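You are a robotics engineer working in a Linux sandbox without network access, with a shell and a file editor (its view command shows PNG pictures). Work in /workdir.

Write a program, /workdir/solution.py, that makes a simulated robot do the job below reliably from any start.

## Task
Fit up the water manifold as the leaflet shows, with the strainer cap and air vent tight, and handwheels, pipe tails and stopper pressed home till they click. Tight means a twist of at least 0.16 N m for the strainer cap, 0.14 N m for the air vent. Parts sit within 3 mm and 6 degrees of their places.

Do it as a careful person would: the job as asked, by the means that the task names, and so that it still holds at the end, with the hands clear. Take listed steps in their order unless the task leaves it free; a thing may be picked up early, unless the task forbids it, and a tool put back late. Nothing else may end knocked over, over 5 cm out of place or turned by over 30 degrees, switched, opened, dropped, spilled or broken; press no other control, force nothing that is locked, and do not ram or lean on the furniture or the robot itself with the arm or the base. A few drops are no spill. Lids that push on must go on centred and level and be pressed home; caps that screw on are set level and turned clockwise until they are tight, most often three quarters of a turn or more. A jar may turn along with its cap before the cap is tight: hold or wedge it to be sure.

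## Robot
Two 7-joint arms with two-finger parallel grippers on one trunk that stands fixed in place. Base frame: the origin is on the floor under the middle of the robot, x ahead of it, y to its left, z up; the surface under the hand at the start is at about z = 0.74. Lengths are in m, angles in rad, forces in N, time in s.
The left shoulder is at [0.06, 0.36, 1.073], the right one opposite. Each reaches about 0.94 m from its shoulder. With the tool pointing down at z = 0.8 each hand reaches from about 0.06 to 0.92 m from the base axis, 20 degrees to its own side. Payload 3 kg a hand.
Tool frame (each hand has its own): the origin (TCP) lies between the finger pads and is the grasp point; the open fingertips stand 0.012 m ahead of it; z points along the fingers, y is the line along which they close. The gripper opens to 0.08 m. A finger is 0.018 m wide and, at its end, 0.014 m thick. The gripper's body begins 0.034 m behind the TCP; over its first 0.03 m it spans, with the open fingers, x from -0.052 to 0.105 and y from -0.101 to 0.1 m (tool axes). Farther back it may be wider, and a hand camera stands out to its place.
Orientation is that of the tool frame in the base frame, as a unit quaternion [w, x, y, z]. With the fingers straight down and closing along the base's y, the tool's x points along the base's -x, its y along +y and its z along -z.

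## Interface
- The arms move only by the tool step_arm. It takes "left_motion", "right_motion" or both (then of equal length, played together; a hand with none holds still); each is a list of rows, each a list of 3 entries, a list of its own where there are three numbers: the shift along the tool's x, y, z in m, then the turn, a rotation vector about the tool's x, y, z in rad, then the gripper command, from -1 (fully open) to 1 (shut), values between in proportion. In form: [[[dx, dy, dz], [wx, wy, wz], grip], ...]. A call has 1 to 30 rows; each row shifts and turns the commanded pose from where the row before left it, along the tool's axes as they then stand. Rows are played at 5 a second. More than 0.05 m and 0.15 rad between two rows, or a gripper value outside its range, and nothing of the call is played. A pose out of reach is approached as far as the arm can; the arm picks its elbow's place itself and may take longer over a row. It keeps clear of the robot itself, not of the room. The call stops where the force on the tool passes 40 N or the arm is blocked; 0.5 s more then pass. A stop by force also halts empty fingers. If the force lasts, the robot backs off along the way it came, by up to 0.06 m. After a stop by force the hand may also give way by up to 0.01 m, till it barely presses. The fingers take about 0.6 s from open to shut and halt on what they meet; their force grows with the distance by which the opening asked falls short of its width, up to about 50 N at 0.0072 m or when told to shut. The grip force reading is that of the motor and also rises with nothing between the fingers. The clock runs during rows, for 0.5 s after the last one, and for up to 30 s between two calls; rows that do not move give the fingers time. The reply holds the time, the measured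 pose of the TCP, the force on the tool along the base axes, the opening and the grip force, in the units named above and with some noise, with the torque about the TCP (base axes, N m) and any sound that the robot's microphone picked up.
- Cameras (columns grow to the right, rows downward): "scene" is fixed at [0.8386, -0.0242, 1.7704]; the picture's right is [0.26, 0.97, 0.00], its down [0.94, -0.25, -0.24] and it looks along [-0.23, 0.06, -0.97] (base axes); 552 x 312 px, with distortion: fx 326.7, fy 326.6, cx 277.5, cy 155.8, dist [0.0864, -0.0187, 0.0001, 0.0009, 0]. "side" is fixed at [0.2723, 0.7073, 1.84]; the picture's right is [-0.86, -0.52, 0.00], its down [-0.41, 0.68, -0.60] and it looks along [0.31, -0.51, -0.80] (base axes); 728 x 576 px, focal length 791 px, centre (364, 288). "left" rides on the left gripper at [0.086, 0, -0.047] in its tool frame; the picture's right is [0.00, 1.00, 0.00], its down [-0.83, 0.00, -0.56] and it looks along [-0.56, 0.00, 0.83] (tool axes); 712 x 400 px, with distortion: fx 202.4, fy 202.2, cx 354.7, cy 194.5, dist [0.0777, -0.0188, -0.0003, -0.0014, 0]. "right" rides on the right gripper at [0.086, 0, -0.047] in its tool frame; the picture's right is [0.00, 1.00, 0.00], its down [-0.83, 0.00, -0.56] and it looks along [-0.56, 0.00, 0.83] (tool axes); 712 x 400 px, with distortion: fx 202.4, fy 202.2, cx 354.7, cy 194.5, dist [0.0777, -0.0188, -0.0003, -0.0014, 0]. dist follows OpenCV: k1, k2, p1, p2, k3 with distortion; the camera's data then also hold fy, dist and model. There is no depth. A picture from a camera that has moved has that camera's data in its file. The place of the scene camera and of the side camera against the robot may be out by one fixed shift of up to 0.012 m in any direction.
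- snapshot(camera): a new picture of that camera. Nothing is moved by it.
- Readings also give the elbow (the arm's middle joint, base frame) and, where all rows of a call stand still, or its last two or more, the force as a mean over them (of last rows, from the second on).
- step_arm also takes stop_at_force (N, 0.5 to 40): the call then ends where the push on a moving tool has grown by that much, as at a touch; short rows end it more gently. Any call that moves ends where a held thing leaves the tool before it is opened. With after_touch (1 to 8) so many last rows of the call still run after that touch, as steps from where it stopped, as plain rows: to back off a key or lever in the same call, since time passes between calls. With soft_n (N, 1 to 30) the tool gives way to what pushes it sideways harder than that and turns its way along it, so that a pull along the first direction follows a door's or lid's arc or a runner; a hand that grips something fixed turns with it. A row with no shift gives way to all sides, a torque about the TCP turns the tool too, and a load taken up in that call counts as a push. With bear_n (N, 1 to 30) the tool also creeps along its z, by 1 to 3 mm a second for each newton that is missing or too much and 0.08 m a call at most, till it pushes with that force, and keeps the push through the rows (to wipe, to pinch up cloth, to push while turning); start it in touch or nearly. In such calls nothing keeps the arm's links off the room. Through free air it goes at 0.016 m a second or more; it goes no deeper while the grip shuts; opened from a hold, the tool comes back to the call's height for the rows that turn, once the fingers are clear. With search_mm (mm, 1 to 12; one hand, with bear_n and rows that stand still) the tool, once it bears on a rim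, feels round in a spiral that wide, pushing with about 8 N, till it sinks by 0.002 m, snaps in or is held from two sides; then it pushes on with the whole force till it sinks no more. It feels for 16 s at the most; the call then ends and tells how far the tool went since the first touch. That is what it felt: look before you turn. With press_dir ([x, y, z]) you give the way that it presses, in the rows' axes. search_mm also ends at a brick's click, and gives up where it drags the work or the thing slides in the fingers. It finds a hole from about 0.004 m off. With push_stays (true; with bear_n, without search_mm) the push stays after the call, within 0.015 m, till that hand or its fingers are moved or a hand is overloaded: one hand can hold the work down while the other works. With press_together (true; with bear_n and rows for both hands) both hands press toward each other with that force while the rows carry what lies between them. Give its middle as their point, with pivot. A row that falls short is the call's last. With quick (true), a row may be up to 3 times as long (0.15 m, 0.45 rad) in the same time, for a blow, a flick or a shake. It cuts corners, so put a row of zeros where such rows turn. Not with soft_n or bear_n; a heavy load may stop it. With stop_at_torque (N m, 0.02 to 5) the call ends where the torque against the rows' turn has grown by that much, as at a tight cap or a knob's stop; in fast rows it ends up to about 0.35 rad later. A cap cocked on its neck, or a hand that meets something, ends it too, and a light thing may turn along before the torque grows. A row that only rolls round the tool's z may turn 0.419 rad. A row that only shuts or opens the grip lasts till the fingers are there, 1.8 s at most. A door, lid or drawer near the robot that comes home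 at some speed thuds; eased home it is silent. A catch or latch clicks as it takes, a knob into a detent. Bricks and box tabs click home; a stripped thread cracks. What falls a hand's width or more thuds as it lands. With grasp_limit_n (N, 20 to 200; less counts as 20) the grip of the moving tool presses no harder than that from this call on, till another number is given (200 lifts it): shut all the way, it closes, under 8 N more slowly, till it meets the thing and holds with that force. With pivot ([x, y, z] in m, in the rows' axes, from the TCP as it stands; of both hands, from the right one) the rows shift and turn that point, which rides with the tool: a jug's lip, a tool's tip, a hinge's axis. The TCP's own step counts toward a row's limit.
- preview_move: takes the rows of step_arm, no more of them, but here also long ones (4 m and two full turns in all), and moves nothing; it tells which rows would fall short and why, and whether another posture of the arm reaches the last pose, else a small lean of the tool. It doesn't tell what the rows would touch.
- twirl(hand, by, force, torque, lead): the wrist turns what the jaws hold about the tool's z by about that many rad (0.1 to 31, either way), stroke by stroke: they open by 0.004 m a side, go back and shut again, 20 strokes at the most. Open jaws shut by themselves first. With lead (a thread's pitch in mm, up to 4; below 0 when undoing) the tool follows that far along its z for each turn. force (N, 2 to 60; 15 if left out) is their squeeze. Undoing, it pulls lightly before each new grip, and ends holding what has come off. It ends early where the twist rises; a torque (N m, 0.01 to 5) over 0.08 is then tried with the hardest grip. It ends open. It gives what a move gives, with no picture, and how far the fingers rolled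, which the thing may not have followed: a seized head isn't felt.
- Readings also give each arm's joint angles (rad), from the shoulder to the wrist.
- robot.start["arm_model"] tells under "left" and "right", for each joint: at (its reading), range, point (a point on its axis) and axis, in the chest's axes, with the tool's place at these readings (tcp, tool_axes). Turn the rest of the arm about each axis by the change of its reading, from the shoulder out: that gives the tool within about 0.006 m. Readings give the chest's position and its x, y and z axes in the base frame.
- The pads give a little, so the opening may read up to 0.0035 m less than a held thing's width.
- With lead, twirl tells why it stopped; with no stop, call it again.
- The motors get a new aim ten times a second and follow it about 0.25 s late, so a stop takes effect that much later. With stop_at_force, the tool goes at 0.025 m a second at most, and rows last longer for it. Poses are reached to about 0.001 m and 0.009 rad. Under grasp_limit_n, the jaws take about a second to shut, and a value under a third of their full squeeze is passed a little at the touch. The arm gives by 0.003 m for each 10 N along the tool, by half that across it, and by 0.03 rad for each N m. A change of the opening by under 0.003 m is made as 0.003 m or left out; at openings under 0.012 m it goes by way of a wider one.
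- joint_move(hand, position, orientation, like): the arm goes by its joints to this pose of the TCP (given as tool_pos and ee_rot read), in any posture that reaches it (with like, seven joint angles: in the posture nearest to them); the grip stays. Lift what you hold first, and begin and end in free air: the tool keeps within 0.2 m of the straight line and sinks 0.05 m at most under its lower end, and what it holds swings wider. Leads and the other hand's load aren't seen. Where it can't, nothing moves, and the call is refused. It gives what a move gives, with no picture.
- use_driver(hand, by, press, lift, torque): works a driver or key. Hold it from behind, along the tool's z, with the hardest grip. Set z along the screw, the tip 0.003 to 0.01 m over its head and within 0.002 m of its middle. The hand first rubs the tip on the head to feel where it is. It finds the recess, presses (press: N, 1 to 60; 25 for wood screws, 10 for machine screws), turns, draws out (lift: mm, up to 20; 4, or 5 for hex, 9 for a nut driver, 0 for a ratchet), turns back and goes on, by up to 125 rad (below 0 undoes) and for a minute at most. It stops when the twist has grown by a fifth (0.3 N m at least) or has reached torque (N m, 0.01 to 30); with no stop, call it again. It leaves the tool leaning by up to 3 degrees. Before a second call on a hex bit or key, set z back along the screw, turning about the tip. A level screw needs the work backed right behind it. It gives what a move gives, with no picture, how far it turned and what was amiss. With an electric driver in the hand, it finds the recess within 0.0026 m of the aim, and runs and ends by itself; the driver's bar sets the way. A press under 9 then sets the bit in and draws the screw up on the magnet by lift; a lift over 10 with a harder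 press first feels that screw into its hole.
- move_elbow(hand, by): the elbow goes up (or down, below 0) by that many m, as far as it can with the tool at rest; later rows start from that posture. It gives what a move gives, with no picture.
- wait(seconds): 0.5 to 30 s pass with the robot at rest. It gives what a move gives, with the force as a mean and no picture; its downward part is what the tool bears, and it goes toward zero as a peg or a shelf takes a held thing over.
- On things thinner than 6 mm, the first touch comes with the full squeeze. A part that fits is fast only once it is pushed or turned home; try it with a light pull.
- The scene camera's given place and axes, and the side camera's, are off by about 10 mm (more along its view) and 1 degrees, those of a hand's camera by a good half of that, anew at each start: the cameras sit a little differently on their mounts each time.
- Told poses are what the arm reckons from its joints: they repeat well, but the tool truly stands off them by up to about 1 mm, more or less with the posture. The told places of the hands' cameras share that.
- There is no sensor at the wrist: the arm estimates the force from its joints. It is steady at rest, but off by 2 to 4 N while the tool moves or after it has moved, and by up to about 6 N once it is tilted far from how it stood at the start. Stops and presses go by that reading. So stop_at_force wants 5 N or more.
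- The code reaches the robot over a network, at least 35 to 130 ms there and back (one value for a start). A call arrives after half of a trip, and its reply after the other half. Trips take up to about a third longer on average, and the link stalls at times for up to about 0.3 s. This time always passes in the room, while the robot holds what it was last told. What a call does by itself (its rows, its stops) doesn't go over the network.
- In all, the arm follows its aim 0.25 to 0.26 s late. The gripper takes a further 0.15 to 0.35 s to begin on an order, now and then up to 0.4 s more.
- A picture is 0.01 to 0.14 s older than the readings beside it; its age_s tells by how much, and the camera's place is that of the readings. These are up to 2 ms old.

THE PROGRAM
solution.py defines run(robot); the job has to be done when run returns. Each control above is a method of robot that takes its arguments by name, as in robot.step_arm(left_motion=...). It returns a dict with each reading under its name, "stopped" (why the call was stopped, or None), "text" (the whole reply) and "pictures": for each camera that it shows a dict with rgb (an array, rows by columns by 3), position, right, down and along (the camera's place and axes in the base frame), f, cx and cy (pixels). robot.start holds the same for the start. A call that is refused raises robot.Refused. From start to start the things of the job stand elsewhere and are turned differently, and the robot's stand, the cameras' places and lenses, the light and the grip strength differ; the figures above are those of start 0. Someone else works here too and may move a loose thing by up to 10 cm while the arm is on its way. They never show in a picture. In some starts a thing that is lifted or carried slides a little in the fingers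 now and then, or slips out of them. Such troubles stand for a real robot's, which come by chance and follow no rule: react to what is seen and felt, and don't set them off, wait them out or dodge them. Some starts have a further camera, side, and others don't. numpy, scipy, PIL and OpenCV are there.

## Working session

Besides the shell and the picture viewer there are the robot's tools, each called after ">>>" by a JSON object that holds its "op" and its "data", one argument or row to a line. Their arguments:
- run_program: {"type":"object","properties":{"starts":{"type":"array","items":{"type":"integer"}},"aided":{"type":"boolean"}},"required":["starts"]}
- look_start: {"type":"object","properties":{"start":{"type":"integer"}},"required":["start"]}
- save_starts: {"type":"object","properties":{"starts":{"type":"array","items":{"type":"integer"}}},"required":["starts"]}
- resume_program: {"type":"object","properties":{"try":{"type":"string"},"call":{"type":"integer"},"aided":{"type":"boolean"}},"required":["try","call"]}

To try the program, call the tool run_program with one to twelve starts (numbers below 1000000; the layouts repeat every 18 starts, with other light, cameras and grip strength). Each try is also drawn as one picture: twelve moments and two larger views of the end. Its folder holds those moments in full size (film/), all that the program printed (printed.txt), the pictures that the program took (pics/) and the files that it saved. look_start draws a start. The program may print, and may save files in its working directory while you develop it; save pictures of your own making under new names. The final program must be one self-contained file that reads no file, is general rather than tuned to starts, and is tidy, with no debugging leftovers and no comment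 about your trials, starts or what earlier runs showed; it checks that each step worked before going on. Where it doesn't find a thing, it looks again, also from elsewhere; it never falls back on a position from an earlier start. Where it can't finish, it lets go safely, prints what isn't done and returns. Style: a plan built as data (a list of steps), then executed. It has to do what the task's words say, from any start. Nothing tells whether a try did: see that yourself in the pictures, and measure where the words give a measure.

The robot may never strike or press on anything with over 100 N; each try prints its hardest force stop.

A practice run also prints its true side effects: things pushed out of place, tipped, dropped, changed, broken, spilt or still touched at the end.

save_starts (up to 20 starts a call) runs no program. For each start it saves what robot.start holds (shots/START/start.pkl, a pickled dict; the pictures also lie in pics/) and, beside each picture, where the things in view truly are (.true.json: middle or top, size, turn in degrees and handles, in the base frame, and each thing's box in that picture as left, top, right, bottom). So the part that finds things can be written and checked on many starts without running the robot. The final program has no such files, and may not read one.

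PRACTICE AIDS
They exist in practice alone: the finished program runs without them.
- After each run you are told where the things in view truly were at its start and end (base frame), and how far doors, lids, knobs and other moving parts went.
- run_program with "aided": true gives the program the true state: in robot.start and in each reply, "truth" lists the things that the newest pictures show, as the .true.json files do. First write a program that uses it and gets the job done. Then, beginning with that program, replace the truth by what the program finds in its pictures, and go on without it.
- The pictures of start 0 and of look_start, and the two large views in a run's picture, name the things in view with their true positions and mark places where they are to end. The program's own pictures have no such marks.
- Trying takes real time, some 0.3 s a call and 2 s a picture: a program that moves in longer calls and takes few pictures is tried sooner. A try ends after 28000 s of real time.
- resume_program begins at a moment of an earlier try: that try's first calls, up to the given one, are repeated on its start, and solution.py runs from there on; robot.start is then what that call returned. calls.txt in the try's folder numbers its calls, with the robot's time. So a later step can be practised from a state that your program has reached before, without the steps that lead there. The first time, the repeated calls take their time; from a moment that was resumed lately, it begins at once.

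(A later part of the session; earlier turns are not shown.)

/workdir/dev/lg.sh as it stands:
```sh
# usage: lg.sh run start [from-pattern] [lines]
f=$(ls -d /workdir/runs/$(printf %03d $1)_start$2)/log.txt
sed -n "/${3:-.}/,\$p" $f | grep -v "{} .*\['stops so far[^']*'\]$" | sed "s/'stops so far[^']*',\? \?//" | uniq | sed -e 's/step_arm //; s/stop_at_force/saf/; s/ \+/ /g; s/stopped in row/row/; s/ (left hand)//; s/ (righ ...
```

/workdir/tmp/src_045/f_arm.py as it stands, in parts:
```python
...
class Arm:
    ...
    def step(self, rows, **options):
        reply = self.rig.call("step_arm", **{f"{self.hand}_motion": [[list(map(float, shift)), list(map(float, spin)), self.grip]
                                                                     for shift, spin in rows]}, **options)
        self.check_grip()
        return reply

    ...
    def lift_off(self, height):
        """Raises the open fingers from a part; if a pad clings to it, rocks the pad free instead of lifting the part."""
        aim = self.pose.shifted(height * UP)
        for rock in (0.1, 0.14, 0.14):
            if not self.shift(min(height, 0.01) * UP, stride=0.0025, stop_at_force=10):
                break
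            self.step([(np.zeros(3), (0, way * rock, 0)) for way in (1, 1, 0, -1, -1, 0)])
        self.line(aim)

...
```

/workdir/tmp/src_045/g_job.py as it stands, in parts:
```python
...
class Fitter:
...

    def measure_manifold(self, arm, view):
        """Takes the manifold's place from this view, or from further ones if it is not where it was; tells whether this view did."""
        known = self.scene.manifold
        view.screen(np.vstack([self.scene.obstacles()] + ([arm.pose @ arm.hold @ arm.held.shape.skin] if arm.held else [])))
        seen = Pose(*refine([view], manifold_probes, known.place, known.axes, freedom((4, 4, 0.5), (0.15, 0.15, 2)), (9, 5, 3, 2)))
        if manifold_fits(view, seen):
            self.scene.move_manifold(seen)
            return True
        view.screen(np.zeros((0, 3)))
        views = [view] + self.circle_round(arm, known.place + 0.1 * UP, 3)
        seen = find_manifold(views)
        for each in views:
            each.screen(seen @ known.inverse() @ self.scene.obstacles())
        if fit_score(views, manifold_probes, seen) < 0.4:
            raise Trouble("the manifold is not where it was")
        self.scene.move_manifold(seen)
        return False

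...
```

>>> {"op": "run_program", "data": {
  "starts": [246,247,248,249,250,251,264,265,266,267,268,269]
}}

```text
start 246: the program ran to its end; ended at 1124 s after 407 calls; force stops 1, the hardest at 42 N; side effects: none; picture: runs/046_start246/film.png
truly, at the start (base frame, m): water manifold middle [0.684, -0.095, 0.776], turned 179.0 degrees; strainer middle [0.757, 0.248, 0.776], turned -88.0 degrees; strainer cap middle [0.723, 0.16, 0.763], turned -82.0 degrees; air vent middle [0.723, 0.1, 0.762], turned 85.0 degrees; handwheel middle [0.832, 0.009, 0.753], turned 67.0 degrees; pipe tail middle [0.705, -0.49, 0.798], turned -90.0 degrees; handwheel middle [0.682, 0.241, 0.761], turned -88.0 degrees; pipe tail middle [0.625, -0.36, 0.798], turned -90.0 degrees; handwheel middle [0.608, 0.265, 0.761], turned 142.0 degrees; pipe tail middle [0.705, -0.36, 0.798], turned -90.0 degrees; handwheel middle [0.655, 0.144, 0.761], turned -34.0 degrees; blanking stopper middle [0.649, -0.479, 0.758], turned 0.0 degrees; valve parts board middle [0.694, 0.181, 0.744], turned -88.0 degrees; pipe board middle [0.705, -0.42, 0.752], turned -90.0 degrees
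truly, at the end (base frame, m): water manifold middle [0.684, -0.096, 0.776], turned 178.0 degrees; strainer middle [0.803, -0.134, 0.792], turned -90.0 degrees; strainer cap middle [0.803, -0.134, 0.812], turned -86.0 degrees; air vent middle [0.558, -0.127, 0.822], turned 141.0 degrees; handwheel middle [0.751, -0.133, 0.816], turned -95.0 degrees; pipe tail middle [0.753, -0.063, 0.834], turned -86.0 degrees; handwheel middle [0.703, -0.131, 0.816], turned 51.0 degrees; pipe tail middle [0.705, -0.061, 0.834], turned -61.0 degrees; handwheel middle [0.655, -0.13, 0.816], turned -110.0 degrees; pipe tail middle [0.657, -0.06, 0.834], turned -91.0 degrees; handwheel middle [0.607, -0.129, 0.816], turned -36.0 degrees; blanking stopper middle [0.609, -0.059, 0.805], turned -108.0 degrees; pipe board middle [0.705, -0.42, 0.752], turned -90.0 degrees; orange work t-shirt middle [0.662, -0.718, 0.784], its own corners (two of the hem, then the upper outer ends) [[0.67, -0.812, 0.743], [0.644, -0.708, 0.742], [0.791, -0.799, 0.752], [0.603, -0.787, 0.741]], the middle of its top edge [0.694, -0.608, 0.745], 12% lying open; valve parts board middle [0.694, 0.181, 0.744], turned -88.0 degrees
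The manifold is fitted up.

start 247: the program ran to its end; ended at 1140 s after 411 calls; force stops 1, the hardest at 42 N; side effects: none; picture: runs/046_start247/film.png
truly, at the start (base frame, m): water manifold middle [0.609, -0.061, 0.776], turned 4.0 degrees; strainer middle [0.707, 0.309, 0.776], turned -86.0 degrees; strainer cap middle [0.712, 0.239, 0.763], turned -86.0 degrees; air vent middle [0.806, 0.304, 0.754], turned 91.0 degrees; handwheel middle [0.575, 0.238, 0.761], turned -24.0 degrees; pipe tail middle [0.616, -0.446, 0.798], turned -100.0 degrees; handwheel middle [0.654, 0.239, 0.761], turned 132.0 degrees; pipe tail middle [0.559, -0.304, 0.798], turned -100.0 degrees; handwheel middle [0.648, 0.074, 0.753], turned -40.0 degrees; pipe tail middle [0.638, -0.318, 0.798], turned -100.0 degrees; handwheel middle [0.628, 0.304, 0.761], turned 32.0 degrees; blanking stopper middle [0.613, -0.349, 0.759], turned -38.0 degrees; valve parts board middle [0.647, 0.24, 0.744], turned -86.0 degrees; pipe board middle [0.628, -0.377, 0.752], turned -100.0 degrees; leaflet middle [0.892, -0.059, 0.873], turned -89.0 degrees
truly, at the end (base frame, m): water manifold middle [0.608, -0.061, 0.776], turned 4.0 degrees; strainer middle [0.486, -0.035, 0.792], turned -108.0 degrees; strainer cap middle [0.486, -0.035, 0.812], turned 23.0 degrees; air vent middle [0.73, -0.016, 0.822], turned 60.0 degrees; handwheel middle [0.537, -0.031, 0.816], turned 83.0 degrees; pipe tail middle [0.543, -0.101, 0.834], turned -103.0 degrees; handwheel middle [0.585, -0.028, 0.816], turned 130.0 degrees; pipe tail middle [0.591, -0.097, 0.834], turned -103.0 degrees; handwheel middle [0.633, -0.024, 0.816], turned -12.0 degrees; pipe tail middle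 [0.638, -0.094, 0.834], turned -103.0 degrees; handwheel middle [0.681, -0.02, 0.816], turned 20.0 degrees; blanking stopper middle [0.686, -0.09, 0.805], turned -141.0 degrees; orange work t-shirt middle [0.612, -0.669, 0.784], its own corners (two of the hem, then the upper outer ends) [[0.62, -0.762, 0.743], [0.594, -0.658, 0.742], [0.741, -0.749, 0.752], [0.553, -0.737, 0.741]], the middle of its top edge [0.644, -0.558, 0.745], 12% lying open; pipe board middle [0.629, -0.377, 0.752], turned -100.0 degrees; valve parts board middle [0.647, 0.24, 0.744], turned -86.0 degrees
Setback: the strainer cap did not come tight: the grip shut on nothing; trying again.
The manifold is fitted up.

start 248: the program ran to its end; ended at 1164 s after 417 calls; force stops 2, the hardest at 43 N; side effects: none; picture: runs/046_start248/film.png
truly, at the start (base frame, m): water manifold middle [0.628, -0.146, 0.776], turned -7.0 degrees; strainer middle [0.66, 0.216, 0.776], turned 170.0 degrees; strainer cap middle [0.709, 0.161, 0.763], turned -93.0 degrees; air vent middle [0.72, 0.352, 0.754], turned -44.0 degrees; handwheel middle [0.814, 0.035, 0.753], turned -26.0 degrees; pipe tail middle [0.664, -0.515, 0.798], turned -94.0 degrees; handwheel middle [0.66, 0.269, 0.761], turned 11.0 degrees; pipe tail middle [0.594, -0.379, 0.798], turned -94.0 degrees; handwheel middle [0.888, 0.123, 0.753], turned 171.0 degrees; pipe tail middle [0.674, -0.385, 0.798], turned -94.0 degrees; handwheel middle [0.765, 0.198, 0.761], turned 18.0 degrees; blanking stopper middle [0.714, -0.389, 0.759], turned -62.0 degrees; valve parts board middle [0.705, 0.2, 0.744], turned -90.0 degrees; pipe board middle [0.67, -0.445, 0.752], turned -94.0 degrees
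truly, at the end (base frame, m): water manifold middle [0.628, -0.146, 0.776], turned -7.0 degrees; strainer middle [0.514, -0.095, 0.792], turned 168.0 degrees; strainer cap middle [0.514, -0.095, 0.812], turned -95.0 degrees; air vent middle [0.757, -0.127, 0.822], turned 109.0 degrees; handwheel middle [0.565, -0.102, 0.816], turned 132.0 degrees; pipe tail middle [0.556, -0.172, 0.834], turned -98.0 degrees; handwheel middle [0.613, -0.108, 0.816], turned 9.0 degrees; pipe tail middle [0.604, -0.178, 0.834], turned -98.0 degrees; handwheel middle [0.66, -0.114, 0.816], turned 118.0 degrees; pipe tail middle [0.651, -0.184, 0.834], turned -96.0 degrees; handwheel middle [0.708, -0.121, 0.816], turned 147.0 degrees; blanking stopper middle [0.699, -0.19, 0.805], turned -63.0 degrees; pipe board middle [0.669, -0.445, 0.752], turned -94.0 degrees; orange work t-shirt middle [0.662, -0.718, 0.784], its own corners (two of the hem, then the upper outer ends) [[0.67, -0.812, 0.743], [0.644, -0.708, 0.742], [0.791, -0.799, 0.752], [0.603, -0.787, 0.741]], the middle of its top edge [0.694, -0.608, 0.745], 12% lying open; valve parts board middle [0.705, 0.2, 0.744], turned -90.0 degrees
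Setback: the fingers met something on the way down to the yellow handwheel; trying again.
The manifold is fitted up.

start 249: the program ran to its end; ended at 1356 s after 499 calls; force stops 5, the hardest at 48 N; side effects: none; picture: runs/046_start249/film.png
truly, at the start (base frame, m): water manifold middle [0.621, -0.037, 0.776], turned 161.0 degrees; strainer middle [0.642, 0.311, 0.776], turned 164.0 degrees; strainer cap middle [0.77, 0.245, 0.763], turned -90.0 degrees; air vent middle [0.729, 0.357, 0.762], turned -1.0 degrees; handwheel middle [0.782, 0.184, 0.761], turned -152.0 degrees; pipe tail middle [0.688, -0.458, 0.798], turned -82.0 degrees; handwheel middle [0.635, 0.255, 0.761], turned -177.0 degrees; pipe tail middle [0.591, -0.341, 0.798], turned -82.0 degrees; handwheel middle [0.693, 0.134, 0.761], turned 180.0 degrees; pipe tail middle [0.67, -0.329, 0.798], turned -82.0 degrees; handwheel middle [0.693, 0.259, 0.761], turned 75.0 degrees; blanking stopper middle [0.616, -0.426, 0.758], turned 3.0 degrees; valve parts board middle [0.705, 0.25, 0.744], turned -90.0 degrees; pipe board middle [0.679, -0.389, 0.752], turned -82.0 degrees
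truly, at the end (base frame, m): water manifold middle [0.622, -0.037, 0.776], turned 161.0 degrees; strainer middle [0.723, -0.11, 0.792], turned -117.0 degrees; strainer cap middle [0.723, -0.11, 0.812], turned -92.0 degrees; air vent middle [0.492, -0.029, 0.822], turned 118.0 degrees; handwheel middle [0.674, -0.093, 0.816], turned -173.0 degrees; pipe tail middle [0.698, -0.027, 0.834], turned -81.0 degrees; handwheel middle [0.629, -0.077, 0.816], turned -178.0 degrees; pipe tail middle [0.652, -0.011, 0.834], turned -78.0 degrees; handwheel middle [0.584, -0.061, 0.816], turned 178.0 degrees; pipe tail middle [0.607, 0.005, 0.834], turned -81.0 degrees; handwheel middle [0.539, -0.045, 0.816], turned 73.0 degrees; blanking stopper middle [0.562, 0.021, 0.805], turned -69.0 degrees; orange work t-shirt middle [0.662, -0.669, 0.784], its own corners (two of the hem, then the upper outer ends) [[0.67, -0.762, 0.743], [0.644, -0.658, 0.742], [0.791, -0.749, 0.752], [0.603, -0.737, 0.741]], the middle of its top edge [0.694, -0.558, 0.745], 12% lying open; pipe board middle [0.679, -0.389, 0.752], turned -82.0 degrees; valve parts board middle [0.705, 0.25, 0.744], turned -90.0 degrees
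Setback: the air vent did not come tight: the grip shut on nothing; trying again.
Setback: the green pipe tail did not click; trying again.
The manifold is fitted up.

start 250: the program ran to its end; ended at 1084 s after 388 calls; force stops 3, the hardest at 45 N; side effects: none; picture: runs/046_start250/film.png
truly, at the start (base frame, m): water manifold middle [0.744, 0.002, 0.776], turned 93.0 degrees; strainer middle [0.745, 0.361, 0.776], turned 141.0 degrees; strainer cap middle [0.663, 0.236, 0.763], turned -63.0 degrees; air vent middle [0.714, 0.534, 0.754], turned 86.0 degrees; handwheel middle [0.592, 0.129, 0.753], turned 125.0 degrees; pipe tail middle [0.705, -0.39, 0.798], turned -90.0 degrees; handwheel middle [0.77, 0.281, 0.761], turned 21.0 degrees; pipe tail middle [0.625, -0.26, 0.798], turned -90.0 degrees; handwheel middle [0.882, 0.292, 0.753], turned 10.0 degrees; pipe tail middle [0.705, -0.26, 0.798], turned -90.0 degrees; handwheel middle [0.65, 0.306, 0.761], turned -73.0 degrees; blanking stopper middle [0.656, -0.329, 0.759], turned 52.0 degrees; valve parts board middle [0.705, 0.3, 0.744], turned -90.0 degrees; pipe board middle [0.705, -0.32, 0.752], turned -90.0 degrees
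truly, at the end (base frame, m): water manifold middle [0.742, 0.003, 0.776], turned 93.0 degrees; strainer middle [0.713, -0.118, 0.792], turned 41.0 degrees; strainer cap middle [0.714, -0.118, 0.812], turned -67.0 degrees; air vent middle [0.699, 0.126, 0.822], turned 63.0 degrees; handwheel middle [0.711, -0.066, 0.816], turned 83.0 degrees; pipe tail middle [0.78, -0.062, 0.834], turned -93.0 degrees; handwheel middle [0.708, -0.019, 0.816], turned -31.0 degrees; pipe tail middle [0.778, -0.014, 0.834], turned -170.0 degrees; handwheel middle [0.705, 0.029, 0.816], turned -177.0 degrees; pipe tail middle [0.775, 0.033, 0.834], turned -100.0 degrees; handwheel middle [0.702, 0.077, 0.816], turned -125.0 degrees; blanking stopper middle [0.772, 0.081, 0.805], turned -91.0 degrees; orange work t-shirt middle [0.662, -0.618, 0.784], its own corners (two of the hem, then the upper outer ends) [[0.67, -0.712, 0.743], [0.644, -0.608, 0.742], [0.791, -0.699, 0.752], [0.603, -0.687, 0.741]], the middle of its top edge [0.694, -0.508, 0.745], 12% lying open; pipe board middle [0.705, -0.32, 0.752], turned -90.0 degrees; valve parts board middle [0.705, 0.3, 0.744], turned -90.0 degrees
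The manifold is fitted up.

start 251: the program ran to its end; ended at 1214 s after 442 calls; force stops 0; side effects: none; picture: runs/046_start251/film.png
truly, at the start (base frame, m): water manifold middle [0.693, 0.017, 0.776], turned 172.0 degrees; strainer middle [0.82, 0.415, 0.776], turned -90.0 degrees; strainer cap middle [0.82, 0.345, 0.763], turned -90.0 degrees; air vent middle [0.559, 0.277, 0.754], turned -129.0 degrees; handwheel middle [0.943, 0.292, 0.753], turned 149.0 degrees; pipe tail middle [0.714, -0.384, 0.798], turned -90.0 degrees; handwheel middle [0.824, 0.285, 0.761], turned -58.0 degrees; pipe tail middle [0.634, -0.254, 0.798], turned -90.0 degrees; handwheel middle [0.879, 0.506, 0.753], turned -165.0 degrees; pipe tail middle [0.714, -0.254, 0.798], turned -90.0 degrees; handwheel middle [0.692, 0.316, 0.761], turned 102.0 degrees; blanking stopper middle [0.773, -0.294, 0.759], turned 57.0 degrees; pipe board middle [0.714, -0.314, 0.752], turned -90.0 degrees; valve parts board middle [0.755, 0.35, 0.744], turned -90.0 degrees; leaflet middle [0.988, -0.001, 0.873], turned -89.0 degrees
truly, at the end (base frame, m): water manifold middle [0.67, 0.007, 0.776], turned 175.0 degrees; strainer middle [0.786, -0.038, 0.792], turned -160.0 degrees; strainer cap middle [0.787, -0.039, 0.812], turned -101.0 degrees; air vent middle [0.543, -0.017, 0.822], turned 117.0 degrees; handwheel middle [0.735, -0.034, 0.816], turned 171.0 degrees; pipe tail middle [0.741, 0.036, 0.834], turned -89.0 degrees; handwheel middle [0.687, -0.03, 0.816], turned -66.0 degrees; pipe tail middle [0.693, 0.04, 0.834], turned -103.0 degrees; handwheel middle [0.639, -0.025, 0.816], turned -11.0 degrees; pipe tail middle [0.646, 0.044, 0.834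], turned -92.0 degrees; handwheel middle [0.591, -0.021, 0.816], turned -123.0 degrees; blanking stopper middle [0.598, 0.049, 0.805], turned 7.0 degrees; orange work t-shirt middle [0.712, -0.569, 0.784], its own corners (two of the hem, then the upper outer ends) [[0.72, -0.662, 0.743], [0.694, -0.558, 0.742], [0.841, -0.649, 0.752], [0.653, -0.637, 0.741]], the middle of its top edge [0.744, -0.458, 0.745], 12% lying open; valve parts board middle [0.755, 0.35, 0.744], turned -90.0 degrees; pipe board middle [0.713, -0.314, 0.752], turned -90.0 degrees
Setback: the green handwheel is no longer between the fingers; trying again.
The manifold is fitted up.

start 264: the program ran to its end; ended at 1117 s after 404 calls; force stops 3, the hardest at 42 N; side effects: none; picture: runs/046_start264/film.png
truly, at the start (base frame, m): water manifold middle [0.684, -0.095, 0.776], turned 179.0 degrees; strainer middle [0.757, 0.248, 0.776], turned -88.0 degrees; strainer cap middle [0.723, 0.16, 0.763], turned -82.0 degrees; air vent middle [0.723, 0.1, 0.762], turned 85.0 degrees; handwheel middle [0.832, 0.009, 0.753], turned 67.0 degrees; pipe tail middle [0.705, -0.49, 0.798], turned -90.0 degrees; handwheel middle [0.682, 0.241, 0.761], turned -88.0 degrees; pipe tail middle [0.625, -0.36, 0.798], turned -90.0 degrees; handwheel middle [0.608, 0.265, 0.761], turned 142.0 degrees; pipe tail middle [0.705, -0.36, 0.798], turned -90.0 degrees; handwheel middle [0.655, 0.144, 0.761], turned -34.0 degrees; blanking stopper middle [0.649, -0.479, 0.758], turned 0.0 degrees; valve parts board middle [0.694, 0.181, 0.744], turned -88.0 degrees; pipe board middle [0.705, -0.42, 0.752], turned -90.0 degrees
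truly, at the end (base frame, m): water manifold middle [0.684, -0.096, 0.776], turned 178.0 degrees; strainer middle [0.803, -0.133, 0.792], turned -89.0 degrees; strainer cap middle [0.803, -0.134, 0.812], turned -95.0 degrees; air vent middle [0.558, -0.127, 0.822], turned 48.0 degrees; handwheel middle [0.751, -0.133, 0.816], turned -6.0 degrees; pipe tail middle [0.753, -0.063, 0.834], turned -85.0 degrees; handwheel middle [0.703, -0.131, 0.816], turned -20.0 degrees; pipe tail middle [0.705, -0.061, 0.834], turned -91.0 degrees; handwheel middle [0.655, -0.13, 0.816], turned -110.0 degrees; pipe tail middle [0.657, -0.06, 0.834], turned -85.0 degrees; handwheel middle [0.607, -0.129, 0.816], turned -36.0 degrees; blanking stopper middle [0.609, -0.059, 0.805], turned -90.0 degrees; pipe board middle [0.705, -0.42, 0.752], turned -90.0 degrees; orange work t-shirt middle [0.662, -0.718, 0.784], its own corners (two of the hem, then the upper outer ends) [[0.67, -0.812, 0.743], [0.644, -0.708, 0.742], [0.791, -0.799, 0.752], [0.603, -0.787, 0.741]], the middle of its top edge [0.694, -0.608, 0.745], 12% lying open; valve parts board middle [0.694, 0.181, 0.744], turned -88.0 degrees
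The manifold is fitted up.

start 265: the program ran to its end; ended at 1054 s after 381 calls; force stops 1, the hardest at 43 N; side effects: none; picture: runs/046_start265/film.png
truly, at the start (base frame, m): water manifold middle [0.609, -0.061, 0.776], turned 4.0 degrees; strainer middle [0.707, 0.309, 0.776], turned -86.0 degrees; strainer cap middle [0.712, 0.239, 0.763], turned -86.0 degrees; air vent middle [0.806, 0.304, 0.754], turned 91.0 degrees; handwheel middle [0.575, 0.238, 0.761], turned -24.0 degrees; pipe tail middle [0.616, -0.446, 0.798], turned -100.0 degrees; handwheel middle [0.654, 0.239, 0.761], turned 132.0 degrees; pipe tail middle [0.559, -0.304, 0.798], turned -100.0 degrees; handwheel middle [0.648, 0.074, 0.753], turned -40.0 degrees; pipe tail middle [0.638, -0.318, 0.798], turned -100.0 degrees; handwheel middle [0.628, 0.304, 0.761], turned 32.0 degrees; blanking stopper middle [0.613, -0.349, 0.759], turned -38.0 degrees; valve parts board middle [0.647, 0.24, 0.744], turned -86.0 degrees; pipe board middle [0.628, -0.377, 0.752], turned -100.0 degrees; leaflet middle [0.892, -0.059, 0.873], turned -89.0 degrees
truly, at the end (base frame, m): water manifold middle [0.609, -0.061, 0.776], turned 4.0 degrees; strainer middle [0.487, -0.034, 0.792], turned -87.0 degrees; strainer cap middle [0.487, -0.034, 0.812], turned -85.0 degrees; air vent middle [0.731, -0.017, 0.822], turned 104.0 degrees; handwheel middle [0.539, -0.031, 0.816], turned 74.0 degrees; pipe tail middle [0.544, -0.1, 0.834], turned -103.0 degrees; handwheel middle [0.587, -0.027, 0.816], turned 130.0 degrees; pipe tail middle [0.591, -0.097, 0.834], turned -103.0 degrees; handwheel middle [0.635, -0.024, 0.816], turned -12.0 degrees; pipe tail middle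 [0.639, -0.094, 0.834], turned -102.0 degrees; handwheel middle [0.683, -0.021, 0.816], turned 11.0 degrees; blanking stopper middle [0.687, -0.091, 0.805], turned -28.0 degrees; orange work t-shirt middle [0.612, -0.669, 0.784], its own corners (two of the hem, then the upper outer ends) [[0.62, -0.762, 0.743], [0.594, -0.658, 0.742], [0.741, -0.749, 0.752], [0.553, -0.737, 0.741]], the middle of its top edge [0.644, -0.558, 0.745], 12% lying open; pipe board middle [0.628, -0.377, 0.752], turned -100.0 degrees; valve parts board middle [0.647, 0.24, 0.744], turned -86.0 degrees
Setback: the air vent is no longer between the fingers; trying again.
The manifold is fitted up.

start 266: the program ran to its end; ended at 1303 s after 488 calls; force stops 0; side effects: none; picture: runs/046_start266/film.png
truly, at the start (base frame, m): water manifold middle [0.628, -0.146, 0.776], turned -7.0 degrees; strainer middle [0.66, 0.216, 0.776], turned 170.0 degrees; strainer cap middle [0.709, 0.161, 0.763], turned -93.0 degrees; air vent middle [0.72, 0.352, 0.754], turned -44.0 degrees; handwheel middle [0.814, 0.035, 0.753], turned -26.0 degrees; pipe tail middle [0.664, -0.515, 0.798], turned -94.0 degrees; handwheel middle [0.66, 0.269, 0.761], turned 11.0 degrees; pipe tail middle [0.594, -0.379, 0.798], turned -94.0 degrees; handwheel middle [0.888, 0.123, 0.753], turned 171.0 degrees; pipe tail middle [0.674, -0.385, 0.798], turned -94.0 degrees; handwheel middle [0.765, 0.198, 0.761], turned 18.0 degrees; blanking stopper middle [0.714, -0.389, 0.759], turned -62.0 degrees; valve parts board middle [0.705, 0.2, 0.744], turned -90.0 degrees; pipe board middle [0.67, -0.445, 0.752], turned -94.0 degrees
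truly, at the end (base frame, m): water manifold middle [0.628, -0.145, 0.776], turned -7.0 degrees; strainer cap middle [0.514, -0.096, 0.812], turned -98.0 degrees; air vent middle [0.757, -0.126, 0.822], turned 65.0 degrees; handwheel middle [0.565, -0.102, 0.816], turned 132.0 degrees; pipe tail middle [0.556, -0.172, 0.834], turned -95.0 degrees; handwheel middle [0.613, -0.108, 0.816], turned 16.0 degrees; pipe tail middle [0.604, -0.178, 0.834], turned -95.0 degrees; handwheel middle [0.66, -0.114, 0.816], turned 124.0 degrees; pipe tail middle [0.652, -0.184, 0.834], turned -95.0 degrees; handwheel middle [0.708, -0.12, 0.816], turned 146.0 degrees; blanking stopper middle [0.699, -0.19, 0.805], turned 40.0 degrees; pipe board middle [0.67, -0.445, 0.752], turned -94.0 degrees; orange work t-shirt middle [0.662, -0.718, 0.784], its own corners (two of the hem, then the upper outer ends) [[0.67, -0.812, 0.743], [0.644, -0.708, 0.742], [0.791, -0.799, 0.752], [0.603, -0.787, 0.741]], the middle of its top edge [0.694, -0.608, 0.745], 12% lying open; valve parts board middle [0.705, 0.2, 0.744], turned -90.0 degrees
Setback: the yellow handwheel is no longer between the fingers; trying again.
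Setback: the stopper is no longer between the fingers; trying again.
The manifold is fitted up.

start 267: the program ran to its end; ended at 940 s after 339 calls; force stops 1, the hardest at 40 N; side effects: none; picture: runs/046_start267/film.png
truly, at the start (base frame, m): water manifold middle [0.621, -0.037, 0.776], turned 161.0 degrees; strainer middle [0.642, 0.311, 0.776], turned 164.0 degrees; strainer cap middle [0.77, 0.245, 0.763], turned -90.0 degrees; air vent middle [0.729, 0.357, 0.762], turned -1.0 degrees; handwheel middle [0.782, 0.184, 0.761], turned -152.0 degrees; pipe tail middle [0.688, -0.458, 0.798], turned -82.0 degrees; handwheel middle [0.635, 0.255, 0.761], turned -177.0 degrees; pipe tail middle [0.591, -0.341, 0.798], turned -82.0 degrees; handwheel middle [0.693, 0.134, 0.761], turned 180.0 degrees; pipe tail middle [0.67, -0.329, 0.798], turned -82.0 degrees; handwheel middle [0.693, 0.259, 0.761], turned 75.0 degrees; blanking stopper middle [0.616, -0.426, 0.758], turned 3.0 degrees; valve parts board middle [0.705, 0.25, 0.744], turned -90.0 degrees; pipe board middle [0.679, -0.389, 0.752], turned -82.0 degrees
truly, at the end (base frame, m): water manifold middle [0.621, -0.037, 0.776], turned 161.0 degrees; strainer middle [0.723, -0.109, 0.792], turned -122.0 degrees; strainer cap middle [0.723, -0.11, 0.812], turned -101.0 degrees; air vent middle [0.492, -0.03, 0.822], turned 100.0 degrees; handwheel middle [0.674, -0.093, 0.816], turned -153.0 degrees; pipe tail middle [0.697, -0.026, 0.834], turned -80.0 degrees; handwheel middle [0.629, -0.077, 0.816], turned -179.0 degrees; pipe tail middle [0.651, -0.011, 0.834], turned -82.0 degrees; handwheel middle [0.583, -0.061, 0.816], turned 178.0 degrees; pipe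 tail middle [0.606, 0.005, 0.834], turned -82.0 degrees; handwheel middle [0.538, -0.046, 0.816], turned 74.0 degrees; blanking stopper middle [0.561, 0.021, 0.805], turned -69.0 degrees; orange work t-shirt middle [0.662, -0.669, 0.784], its own corners (two of the hem, then the upper outer ends) [[0.67, -0.762, 0.743], [0.644, -0.658, 0.742], [0.791, -0.749, 0.752], [0.603, -0.737, 0.741]], the middle of its top edge [0.694, -0.558, 0.745], 12% lying open; pipe board middle [0.679, -0.389, 0.752], turned -82.0 degrees; valve parts board middle [0.705, 0.25, 0.744], turned -90.0 degrees
The manifold is fitted up.

start 268: the program ran to its end; ended at 1088 s after 399 calls; force stops 5, the hardest at 43 N; side effects: none; picture: runs/046_start268/film.png
truly, at the start (base frame, m): water manifold middle [0.744, 0.002, 0.776], turned 92.0 degrees; strainer middle [0.745, 0.361, 0.776], turned 141.0 degrees; strainer cap middle [0.663, 0.236, 0.763], turned -63.0 degrees; air vent middle [0.714, 0.534, 0.754], turned 86.0 degrees; handwheel middle [0.592, 0.128, 0.753], turned 125.0 degrees; pipe tail middle [0.705, -0.39, 0.798], turned -90.0 degrees; handwheel middle [0.77, 0.281, 0.761], turned 21.0 degrees; pipe tail middle [0.625, -0.26, 0.798], turned -90.0 degrees; handwheel middle [0.882, 0.291, 0.753], turned 10.0 degrees; pipe tail middle [0.705, -0.26, 0.798], turned -90.0 degrees; handwheel middle [0.65, 0.306, 0.761], turned -73.0 degrees; blanking stopper middle [0.656, -0.329, 0.759], turned 52.0 degrees; valve parts board middle [0.705, 0.3, 0.744], turned -90.0 degrees; pipe board middle [0.705, -0.32, 0.752], turned -90.0 degrees; leaflet middle [0.965, -0.012, 0.873], turned -91.0 degrees
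truly, at the end (base frame, m): water manifold middle [0.744, 0.003, 0.776], turned 93.0 degrees; strainer middle [0.714, -0.119, 0.792], turned 159.0 degrees; strainer cap middle [0.714, -0.119, 0.812], turned -69.0 degrees; air vent middle [0.703, 0.126, 0.822], turned 61.0 degrees; handwheel middle [0.712, -0.067, 0.816], turned -177.0 degrees; pipe tail middle [0.782, -0.064, 0.834], turned -91.0 degrees; handwheel middle [0.71, -0.019, 0.816], turned -31.0 degrees; pipe tail middle [0.78, -0.016, 0.834], turned -166.0 degrees; handwheel middle [0.708, 0.029, 0.816], turned 103.0 degrees; pipe tail middle [0.778, 0.032, 0.834], turned 179.0 degrees; handwheel middle [0.706, 0.077, 0.816], turned -125.0 degrees; blanking stopper middle [0.776, 0.08, 0.805], turned -91.0 degrees; orange work t-shirt middle [0.662, -0.619, 0.784], its own corners (two of the hem, then the upper outer ends) [[0.67, -0.712, 0.743], [0.644, -0.608, 0.742], [0.791, -0.699, 0.752], [0.603, -0.687, 0.741]], the middle of its top edge [0.694, -0.508, 0.745], 12% lying open; pipe board middle [0.705, -0.32, 0.752], turned -90.0 degrees; valve parts board middle [0.705, 0.3, 0.744], turned -90.0 degrees
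The manifold is fitted up.

start 269: the program ran to its end; ended at 1305 s after 453 calls; force stops 3, the hardest at 42 N; side effects: none; picture: runs/046_start269/film.png
truly, at the start (base frame, m): water manifold middle [0.693, 0.017, 0.776], turned 172.0 degrees; strainer middle [0.82, 0.415, 0.776], turned -90.0 degrees; strainer cap middle [0.82, 0.345, 0.763], turned -90.0 degrees; air vent middle [0.559, 0.277, 0.754], turned -129.0 degrees; handwheel middle [0.943, 0.292, 0.753], turned 149.0 degrees; pipe tail middle [0.714, -0.384, 0.798], turned -90.0 degrees; handwheel middle [0.824, 0.285, 0.761], turned -58.0 degrees; pipe tail middle [0.634, -0.254, 0.798], turned -90.0 degrees; handwheel middle [0.879, 0.506, 0.753], turned -165.0 degrees; pipe tail middle [0.714, -0.254, 0.798], turned -90.0 degrees; handwheel middle [0.692, 0.316, 0.761], turned 102.0 degrees; blanking stopper middle [0.773, -0.294, 0.759], turned 57.0 degrees; pipe board middle [0.714, -0.314, 0.752], turned -90.0 degrees; orange work t-shirt middle [0.712, -0.569, 0.784], its own corners (two of the hem, then the upper outer ends) [[0.72, -0.662, 0.743], [0.694, -0.558, 0.742], [0.841, -0.649, 0.752], [0.653, -0.637, 0.741]], the middle of its top edge [0.744, -0.458, 0.745], 12% lying open
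truly, at the end (base frame, m): water manifold middle [0.69, 0.034, 0.776], turned 158.0 degrees; strainer middle [0.788, -0.043, 0.792], turned -177.0 degrees; strainer cap middle [0.788, -0.044, 0.812], turned -174.0 degrees; air vent middle [0.561, 0.049, 0.822], turned 98.0 degrees; handwheel middle [0.74, -0.024, 0.816], turned 177.0 degrees; pipe tail middle [0.766, 0.041, 0.834], turned -119.0 degrees; handwheel middle [0.695, -0.006, 0.816], turned -70.0 degrees; pipe tail middle [0.722, 0.059, 0.834], turned 164.0 degrees; handwheel middle [0.651, 0.012, 0.816], turned -7.0 degrees; pipe tail middle [0.678, 0.077, 0.834], turned -91.0 degrees; handwheel middle [0.607, 0.031, 0.816], turned 97.0 degrees; blanking stopper middle [0.633, 0.095, 0.805], turned -92.0 degrees; orange work t-shirt middle [0.712, -0.569, 0.784], its own corners (two of the hem, then the upper outer ends) [[0.72, -0.662, 0.743], [0.694, -0.558, 0.742], [0.841, -0.649, 0.752], [0.653, -0.637, 0.741]], the middle of its top edge [0.744, -0.458, 0.745], 12% lying open; valve parts board middle [0.755, 0.35, 0.744], turned -90.0 degrees; pipe board middle [0.714, -0.314, 0.752], turned -90.0 degrees
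Setback: the strainer cap is no longer between the fingers; trying again.
The manifold is fitted up.
```

```bash
cd /workdir; f() { grep -v "{} .*\['stops so far[^']*'\]$" runs/046_start$1/log.txt | grep -B$2 -A$3 "^Setback" | sed "s/'stops so far[^']*',\? \?//; s/step_arm //; s/stop_at_force/saf/; s/ \+/ /g; s/measure_manifold/mm/; s/ off \[.*//" | cut -c1-210; echo; }; f 247 12 14; f 249 10 9; f 248 5 8
```

```text
[62|144] . left {'saf': 9} [711.7 239.8 767.5] F [0.2, 0.8, -1.3] o 0.054 []
[66|151] check_hold -> w18 ok hold [ 0.54 0. 20.07] z[-0. -0. -1.] 
[66|151] mm -> w18 0.85 [610.67 -59.63] yaw 3.99
[67|154] . left {'saf': 6} [487.9 -33.7 829.9] F [0.2, 0.8, -3.5] o 0.038 []
[68|155] . left {'saf': 6} [488.1 -33.9 824.9] F [0.7, 0.7, -2.9] o 0.038 []
[69|156] . left {'saf': 6} [487.4 -33.8 820.3] F [1.4, -0.5, -7.2] o 0.0376 ['stopped in row 3 (left hand) FORCE']
[69|156] depth -> 2.8 lateral [-0.45 0.47] [488.7 -32.7 821.2] yaw -2 tilt 0.4
[69|156] depth -> 2.8 lateral [-0.45 0.47] [488.7 -32.7 821.2] yaw -2 tilt 0.4
[69|156] depth -> 2.8 lateral [-0.45 0.47] [488.7 -32.7 821.2] yaw -2 tilt 0.4
[70|164] . twirl left {'by': 2, 'force': 20, 'torque': 0.32, 'lead': 1.5} [487.3 -32.1 825.7] F [-1.2, 1.9, -1.6] o 0.0578 ['fingers rolled: 2.007', 'strokes: 2']
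[71|166] . left {'saf': 10} [486.8 -32.2 835.5] F [-1.6, 1.9, -3.1] o 0.0578 []
[73|188] . twirl left {'by': 31, 'force': 20, 'torque': 0.32, 'lead': 1.5} [485.8 -32.3 839.7] F [-1.3, 0.7, -1.2] o 0.0 ['fingers rolled: 1.868', 'strokes: 2', 'stopped: the grip shut on nothing']
Setback: the strainer cap did not come tight: the grip shut on nothing; trying again.
[75|191] . left {'saf': 10} [485.7 -32. 849.2] F [-0.1, 0.6, -1.4] o 0.008 []
[76|193] survey 
[111|262] survey -> manifold [608.7 -60.86 740. ] z[0. 0. 1.] strainer cap [494.0, -138.0, 767.0]; air vent [806.0, 305.0, 754.0]; stopper [614.0, -349.0, 759.0]; blue handwheel [575.0, 239.0, 762.0]; green han
[111|262] fit ==================== strainer cap
[117|304] confirm -> w34 True [ 497.18 -153.53 767.24] z[-0.2 0.98 0.01] 
[117|304] take right strainer cap [ 497.4 -154.5 767.2] yaw 102 tilt 20.7 cost 2.5 w 37/53
[120|313] . right {'saf': 9} [ 496.8 -153.9 768. ] F [-2.0, 0.2, 0.6] o 0.0528 []
[122|316] hand_over right
[122|316] handing -> [530. -0.5 919.3] yaw 90 tilt 49.9 take [ 0. 0. 29.] yaw 0 tilt 0.0
[127|330] . left {'saf': 10} [530.8 24. 933.6] F [-2.0, 2.2, -1.7] o 0.0536 []
[132|340] put_down left for left
[134|346] check_hold -> w35 ok hold [ 0. 0. 29.] z[ 0. 0. -1.] 
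[135|350] . left {'saf': 5} [ 431.6 -228.8 767. ] F [-1.0, 0.2, -3.5] o 0.0376 ['stopped in row 13 (left hand) FORCE']
[137|352] put_down -> [ 432.1 -227.8 827.1] yaw -100 tilt 0.1

[128|406] . right {'saf': 9} [601.3 96.2 778.9] F [0.5, -0.3, -0.1] o 0.0439 []
[132|412] check_hold -> w26 ok hold [-0.44 -0. 38.9 ] z[ 0. 0. -1.] 
[132|412] mm -> w26 0.66 [623.04 -35.92] yaw 160.89
[133|415] . right {'saf': 6} [492.8 -29.1 849.3] F [-1.5, -1.2, 2.7] o 0.0274 []
[134|417] . right {'saf': 6} [493.2 -28.2 843.9] F [-1.9, -3.3, 0.9] o 0.0274 []
[135|418] . right {'saf': 6} [492.4 -29.2 839. ] F [-4.8, 0.5, 1.3] o 0.0274 ['stopped in row 4 (right hand) FORCE']
[135|418] depth -> 3.3 lateral [-0.32 -0.29] [493. -28.4 838.6] yaw 80 tilt 0.6
[135|418] depth -> 3.3 lateral [-0.32 -0.29] [493. -28.4 838.6] yaw 80 tilt 0.6
[135|418] depth -> 3.3 lateral [-0.32 -0.29] [493. -28.4 838.6] yaw 80 tilt 0.6
[136|442] . twirl right {'by': 31, 'force': 20, 'torque': 0.28, 'lead': 1.5} [493.3 -32.5 839.6] F [-2.2, -2.1, 1.9] o 0.0 ['fingers rolled: 3.142', 'strokes: 2', 'stopped: the grip shut on nothing']
Setback: the air vent did not come tight: the grip shut on nothing; trying again.
[138|445] . right {'saf': 10} [493.1 -32.6 849.8] F [-1.0, -2.8, 1.5] o 0.0079 []
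[139|446] survey 
[174|513] survey -> manifold [621.82 -36.85 740. ] z[0. 0. 1.] air vent [453.0, -125.0, 754.0]; stopper [617.0, -426.0, 758.0]; blue handwheel [782.0, 184.0, 761.0]; green handwheel [635.0, 255.0, 761.0]; yello
[174|513] fit ==================== air vent
[181|546] confirm -> w42 True [457.67 -97.58 754.86] z[-0.19 -0.98 -0.03] 
[181|546] take left air vent [ 449.5 -140.8 754. ] yaw -101 tilt 0.0 cost 1.7 w 28/44
[184|555] . left {'saf': 9} [ 450.5 -141.3 752.8] F [-0.6, -0.2, -0.7] o 0.0439 []
[186|557] put_down left for left
[188|560] check_hold -> w43 ok hold [43.65 -0. -1.51] z[-1. 0. 0.03] 
--
[353|1012] depth -> 20.7 lateral [ 2.88 -0.11] [657.6 -9.9 863.8] yaw -0 tilt 1.6
[354|1013] . right {'saf': 6} [656.9 -10.3 864. ] F [-2.3, 2.1, 3.3] o 0.0149 ['stopped in row 3 (right hand) FORCE']
[354|1013] depth -> 20.5 lateral [ 2.88 -0.52] [657.6 -10. 864. ] yaw -1 tilt 1.6
[354|1013] depth -> 20.5 lateral [ 2.88 -0.52] [657.6 -10. 864. ] yaw -1 tilt 1.6
[355|1016] . right {'saf': 25} [658.7 -10.4 863.9] F [-2.0, 0.0, 6.8] o 0.0149 ['stopped in row 10 (right hand) FORCE']
[355|1016] depth -> 20.6 lateral [ 4.68 -0.3 ] [659.4 -10.1 863.9] yaw -1 tilt 1.6
[356|1018] . right {'saf': 38} [658.9 -10.2 864. ] F [-5.3, 0.1, 8.1] o 0.0149 ['stopped in row 11 (right hand): the force on the tool passed its limit at 43 N (the readings are from after the stop); the comman
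[356|1018] depth -> 20.5 lateral [5.36 0.22] [659.6 -9.9 864. ] yaw -1 tilt 1.3
[357|1020] . right {'saf': 40} [659. -10.2 863.9] F [-5.8, 0.0, 7.4] o 0.0149 ['stopped in row 5 (right hand): the force on the tool passed its limit at 48 N (the readings are from after the stop); the commande
[358|1024] . right {'saf': 8} [659.8 -10.2 871.6] F [-1.8, -1.5, 3.3] o 0.0149 []
Setback: the green pipe tail did not click; trying again.
[359|1025] put_down right for right
[361|1029] check_hold -> w67 SLID hold [ 3.68 0.01 79.55] z[-0.04 0. -1. ] 
[363|1032] check_hold -> w68 ok hold [ 3.05 0.02 80.72] z[-0.04 0. -1. ] 
[364|1036] . right {'saf': 5} [515.8 168.2 818.5] F [-0.4, -1.4, 3.4] o 0.0149 ['stopped in row 13 (right hand) FORCE']
[366|1039] put_down -> [516.7 167.2 879.2] yaw -0 tilt 2.7
[368|1042] . right {'saf': 10} [515.7 167.4 889. ] F [-1.5, 0.0, 1.5] o 0.0386 []
[369|1043] survey 
[405|1114] survey -> manifold [622. -36.83 740. ] z[0. 0. 1.] stopper [617.0, -424.0, 758.0]; green pipe tail [513.0, 167.0, 790.0]; yellow pipe tail [671.0, -329.0, 798.0]
[405|1114] fit ==================== green pipe tail

[203|597] see_in_seat -> w37 rise -0.7 
[203|597] fit ==================== yellow handwheel
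[206|632] confirm -> w38 True [888.86 123.42 767.29] z[ 0. 0. -1.] 
[206|632] take left yellow handwheel [888.9 123.4 771.3] yaw 174 tilt 26.0 cost 5.0 w 21/27
[209|656] . left {'saf': 9} [889.2 122.2 799.6] F [1.8, -1.0, 0.1] o 0.0276 ['stopped in row 1 (left hand) FORCE']
Setback: the fingers met something on the way down to the yellow handwheel; trying again.
[211|659] . left {'saf': 10} [889.1 122.6 810.1] F [0.1, -1.5, -1.2] o 0.0357 []
[212|660] survey 
[247|728] survey -> manifold [ 629.53 -145.59 740. ] z[0. 0. 1.] stopper [716.0, -389.0, 760.0]; yellow handwheel [890.0, 123.0, 754.0]; blue pipe tail [666.0, -515.0, 798.0]; green pipe tail [596.0, -379.0, 79
[247|728] fit ==================== yellow handwheel
[252|769] confirm -> w53 True [890.08 123.26 767.55] z[ 0. 0. -1.] 
[252|769] take left yellow handwheel [890.1 123.3 771.5] yaw -40 tilt 30.0 cost 5.3 w 21/37
[255|792] . left {'saf': 9} [889.9 122.8 771.7] F [0.5, -0.7, 1.3] o 0.0375 ['stopped in row 3 (left hand) FORCE']
[257|795] put_down left for left
```

```bash
cd /workdir; W=200 bash dev/lg.sh 46 269 "= strainer cap" 48; W=150 bash dev/lg.sh 46 266 "= strainer$" 16
```

```text
[60|141] fit ==================== strainer cap
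[63|154] mm -> w19 0.71 [693.39 16.93] yaw 172.41
[64|157] . left {'saf': 9} [718. 49.7 804.5] F [-0.1, 0.3, 1.2] o 0.0408 []
[66|160] . left {'saf': 30} [691.5 42.4 802.6] F [7.1, 9.7, -1.1] o 0.0249 []
[69|163] mm -> w20 0.71 [675.11 9.89] yaw 175.25
[72|171] confirm -> w21 True [819.44 344.01 747.9 ] 
[72|171] take left strainer cap [819.4 344. 770.9] yaw 50 tilt 0.0 cost 0.3 w 38/54
[75|178] . left {'saf': 9} [820. 345.6 771.2] F [0.8, -1.5, 0.6] o 0.0537 []
[76|180] . left {} [820. 345.4 771.2] F [-0.9, 0.4, -0.5] o 0.0369 ['row 1: the force on the tool passed its limit at 40 N (the readings are from after the stop); the commanded pose is now the mea']
[77|181] . left {} [819.9 345.2 800.8] F [-0.4, 0.8, 0.0] o 0.0 ['row 3: the held thing left the tool; the commanded pose is now the measured one']
Setback: the strainer cap is no longer between the fingers; trying again.
[79|184] . left {'saf': 10} [819.8 345.1 810.6] F [0.5, 0.5, -0.1] o 0.0081 []
[80|185] survey 
[113|247] survey -> manifold [674.77 10.38 740. ] strainer cap [819.0, 344.0, 763.0]; air vent [559.0, 276.0, 754.0]; stopper [773.0, -294.0, 759.0]; blue handwheel [943.0, 291.0, 754.0]; green handwh
[113|247] fit ==================== strainer cap
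[118|288] mm -> w36 0.66 [675.61 9.78] yaw 175.31
[119|290] . left {'saf': 9} [746. 40. 803.6] F [-0.3, 0.5, -0.3] o 0.0411 []
[121|293] . left {'saf': 30} [739.7 40.4 803.3] F [11.2, 5.4, 0.3] o 0.024 []
[124|296] mm -> w37 0.68 [670.57 9.16] yaw 176.29
[127|304] confirm -> w38 True [818.15 345.03 747.79] 
[127|304] take left strainer cap [818.2 345. 770.8] yaw -40 tilt 0.0 cost 0.3 w 38/54
[130|312] . left {'saf': 9} [817.8 346. 770.2] F [-0.6, 1.3, -1.0] o 0.054 []
[132|315] put_down left for right
[134|327] check_hold -> w39 ok hold [-0.37 0. 22.81] z[ 0. 0. -1.] 
[135|331] . left {'saf': 5} [ 599.3 -143.6 762. ] F [-0.8, -0.4, -1.1] o 0.0378 ['row 13 FORCE']
[137|334] put_down -> [ 598.4 -143.6 822.8] yaw -40 tilt 0.2
[142|346] confirm -> w40 True [ 598.33 -143.41 739.95] 
[142|346] take right strainer cap [ 598.3 -143.4 760. ] yaw 50 tilt 0.0 cost 4.5 w 38/54
[145|354] . right {'saf': 9} [ 599. -144.3 760. ] F [0.5, -0.2, -0.8] o 0.054 []
[149|360] check_hold -> w41 ok hold [-0.18 0. 20.45] z[-0.01 -0. -1. ] 
[149|360] mm -> w41 0.70 [669.45 10.62] yaw 176.42
[150|363] . right {'saf': 6} [787.4 -32.3 832.3] F [0.1, -0.1, -1.9] o 0.0366 []
[151|365] . right {'saf': 6} [787.4 -32.4 826.1] F [0.5, 0.1, -2.0] o 0.0366 []
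[152|366] . right {'saf': 6} [787.2 -32.3 821.1] F [4.1, 1.5, -3.1] o 0.0363 ['row 3 FORCE']
[152|366] depth -> 3.4 lateral [-0.35 -0.03] [786.6 -32.1 821. ] yaw 49 tilt 0.5
[153|374] . twirl right {'by': 2, 'force': 20, 'torque': 0.32, 'lead': 1.5} [784.5 -33.4 820.3] F [-9.6, -6.2, -0.4] o 0.0543 ['fingers rolled: 2.007', 'strokes: 2']
[154|376] . right {'saf': 10} [783.9 -33.5 820.9] F [2.0, -1.5, -1.3] o 0.0555 ['row 5 FORCE']
[156|380] . right {'saf': 10} [783.6 -37.4 821. ] F [2.5, 0.5, -1.0] o 0.054 ['row 6 FORCE']
[158|383] . right {'saf': 10} [782.4 -39.4 821. ] F [0.6, -0.7, 0.8] o 0.054 ['row 6 FORCE']
[161|452] . twirl right {'by': 31, 'force': 20, 'torque': 0.32, 'lead': 1.5} [792.1 -39.6 820.4] F [0.5, -0.1, 0.3] o 0.0798 ['fingers rolled: 9.599', 'strokes: 4']
[162|517] . twirl right {'by': 31, 'force': 20, 'torque': 0.32, 'lead': 1.5} [788.2 -40. 817.9] F [1.1, -0.2, 0.9] o 0.0573 ['fingers rolled: 9.599', 'strokes: 6', 'stopped: the twist at the wrist ros
[164|520] . right {'saf': 10} [788.1 -39.8 827.6] F [0.9, 0.3, -0.2] o 0.0534 []
[174|541] mm -> w42 REFOUND 0.79 [689.46 34.44] yaw 157.67
[174|541] see_in_seat -> w45 rise -0.6 
[174|541] fit ==================== air vent
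[183|566] confirm -> w47 True [580.57 258.07 753.63] z[-0.78 0.62 -0. ] 
[183|566] take left air vent [565. 270.5 756.6] yaw 141 tilt 19.8 cost 3.1 w 28/44
[186|574] . left {'saf': 9} [565.2 271.9 756.3] F [-0.1, -0.7, -0.3] o 0.0438 []
[36|60] fit ==================== strainer
[41|99] confirm -> w14 True [660.52 217.29 748.15] 
[41|99] take left strainer [660.5 217.3 805.2] yaw -0 tilt 0.0 cost 1.2 w 21/37
[44|110] . left {'saf': 9} [660.2 216.5 804.6] F [0.7, 3.1, 1.2] o 0.0371 []
[48|116] check_hold -> w15 ok hold [-0.09 0. 57.11] z[-0. -0. -1.] 
[48|116] mm -> w15 0.57 [ 628.81 -144.61] yaw -7.17
[49|119] . left {'saf': 6} [513.5 -95.2 868.2] F [1.3, 2.6, 1.8] o 0.0195 []
[50|121] . left {'saf': 6} [513.7 -96.3 862.2] F [3.2, 0.7, 0.2] o 0.0195 []
[51|124] . left {'saf': 6} [514.2 -96.4 820.6] F [0.9, 1.2, 1.4] o 0.0195 ['row 17 FORCE']
[51|124] depth -> 40.1 lateral [ 0.37 -0.58] [514.2 -95.6 821.1] yaw -2 tilt 0.3
[53|128] . left {'saf': 10} [513.8 -95.9 830.8] F [0.3, 2.7, -1.1] o 0.0365 []
[56|131] mm -> w16 0.64 [ 629.12 -144.51] yaw -7.20
[56|131] see_in_seat -> w16 rise 1.6 
[56|131] fit ==================== strainer cap
[59|138] confirm -> w17 True [708.3 162.19 747.71] 
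[59|138] take left strainer cap [708.3 162.2 767.7] yaw -0 tilt 0.0 cost 1.0 w 38/54
```

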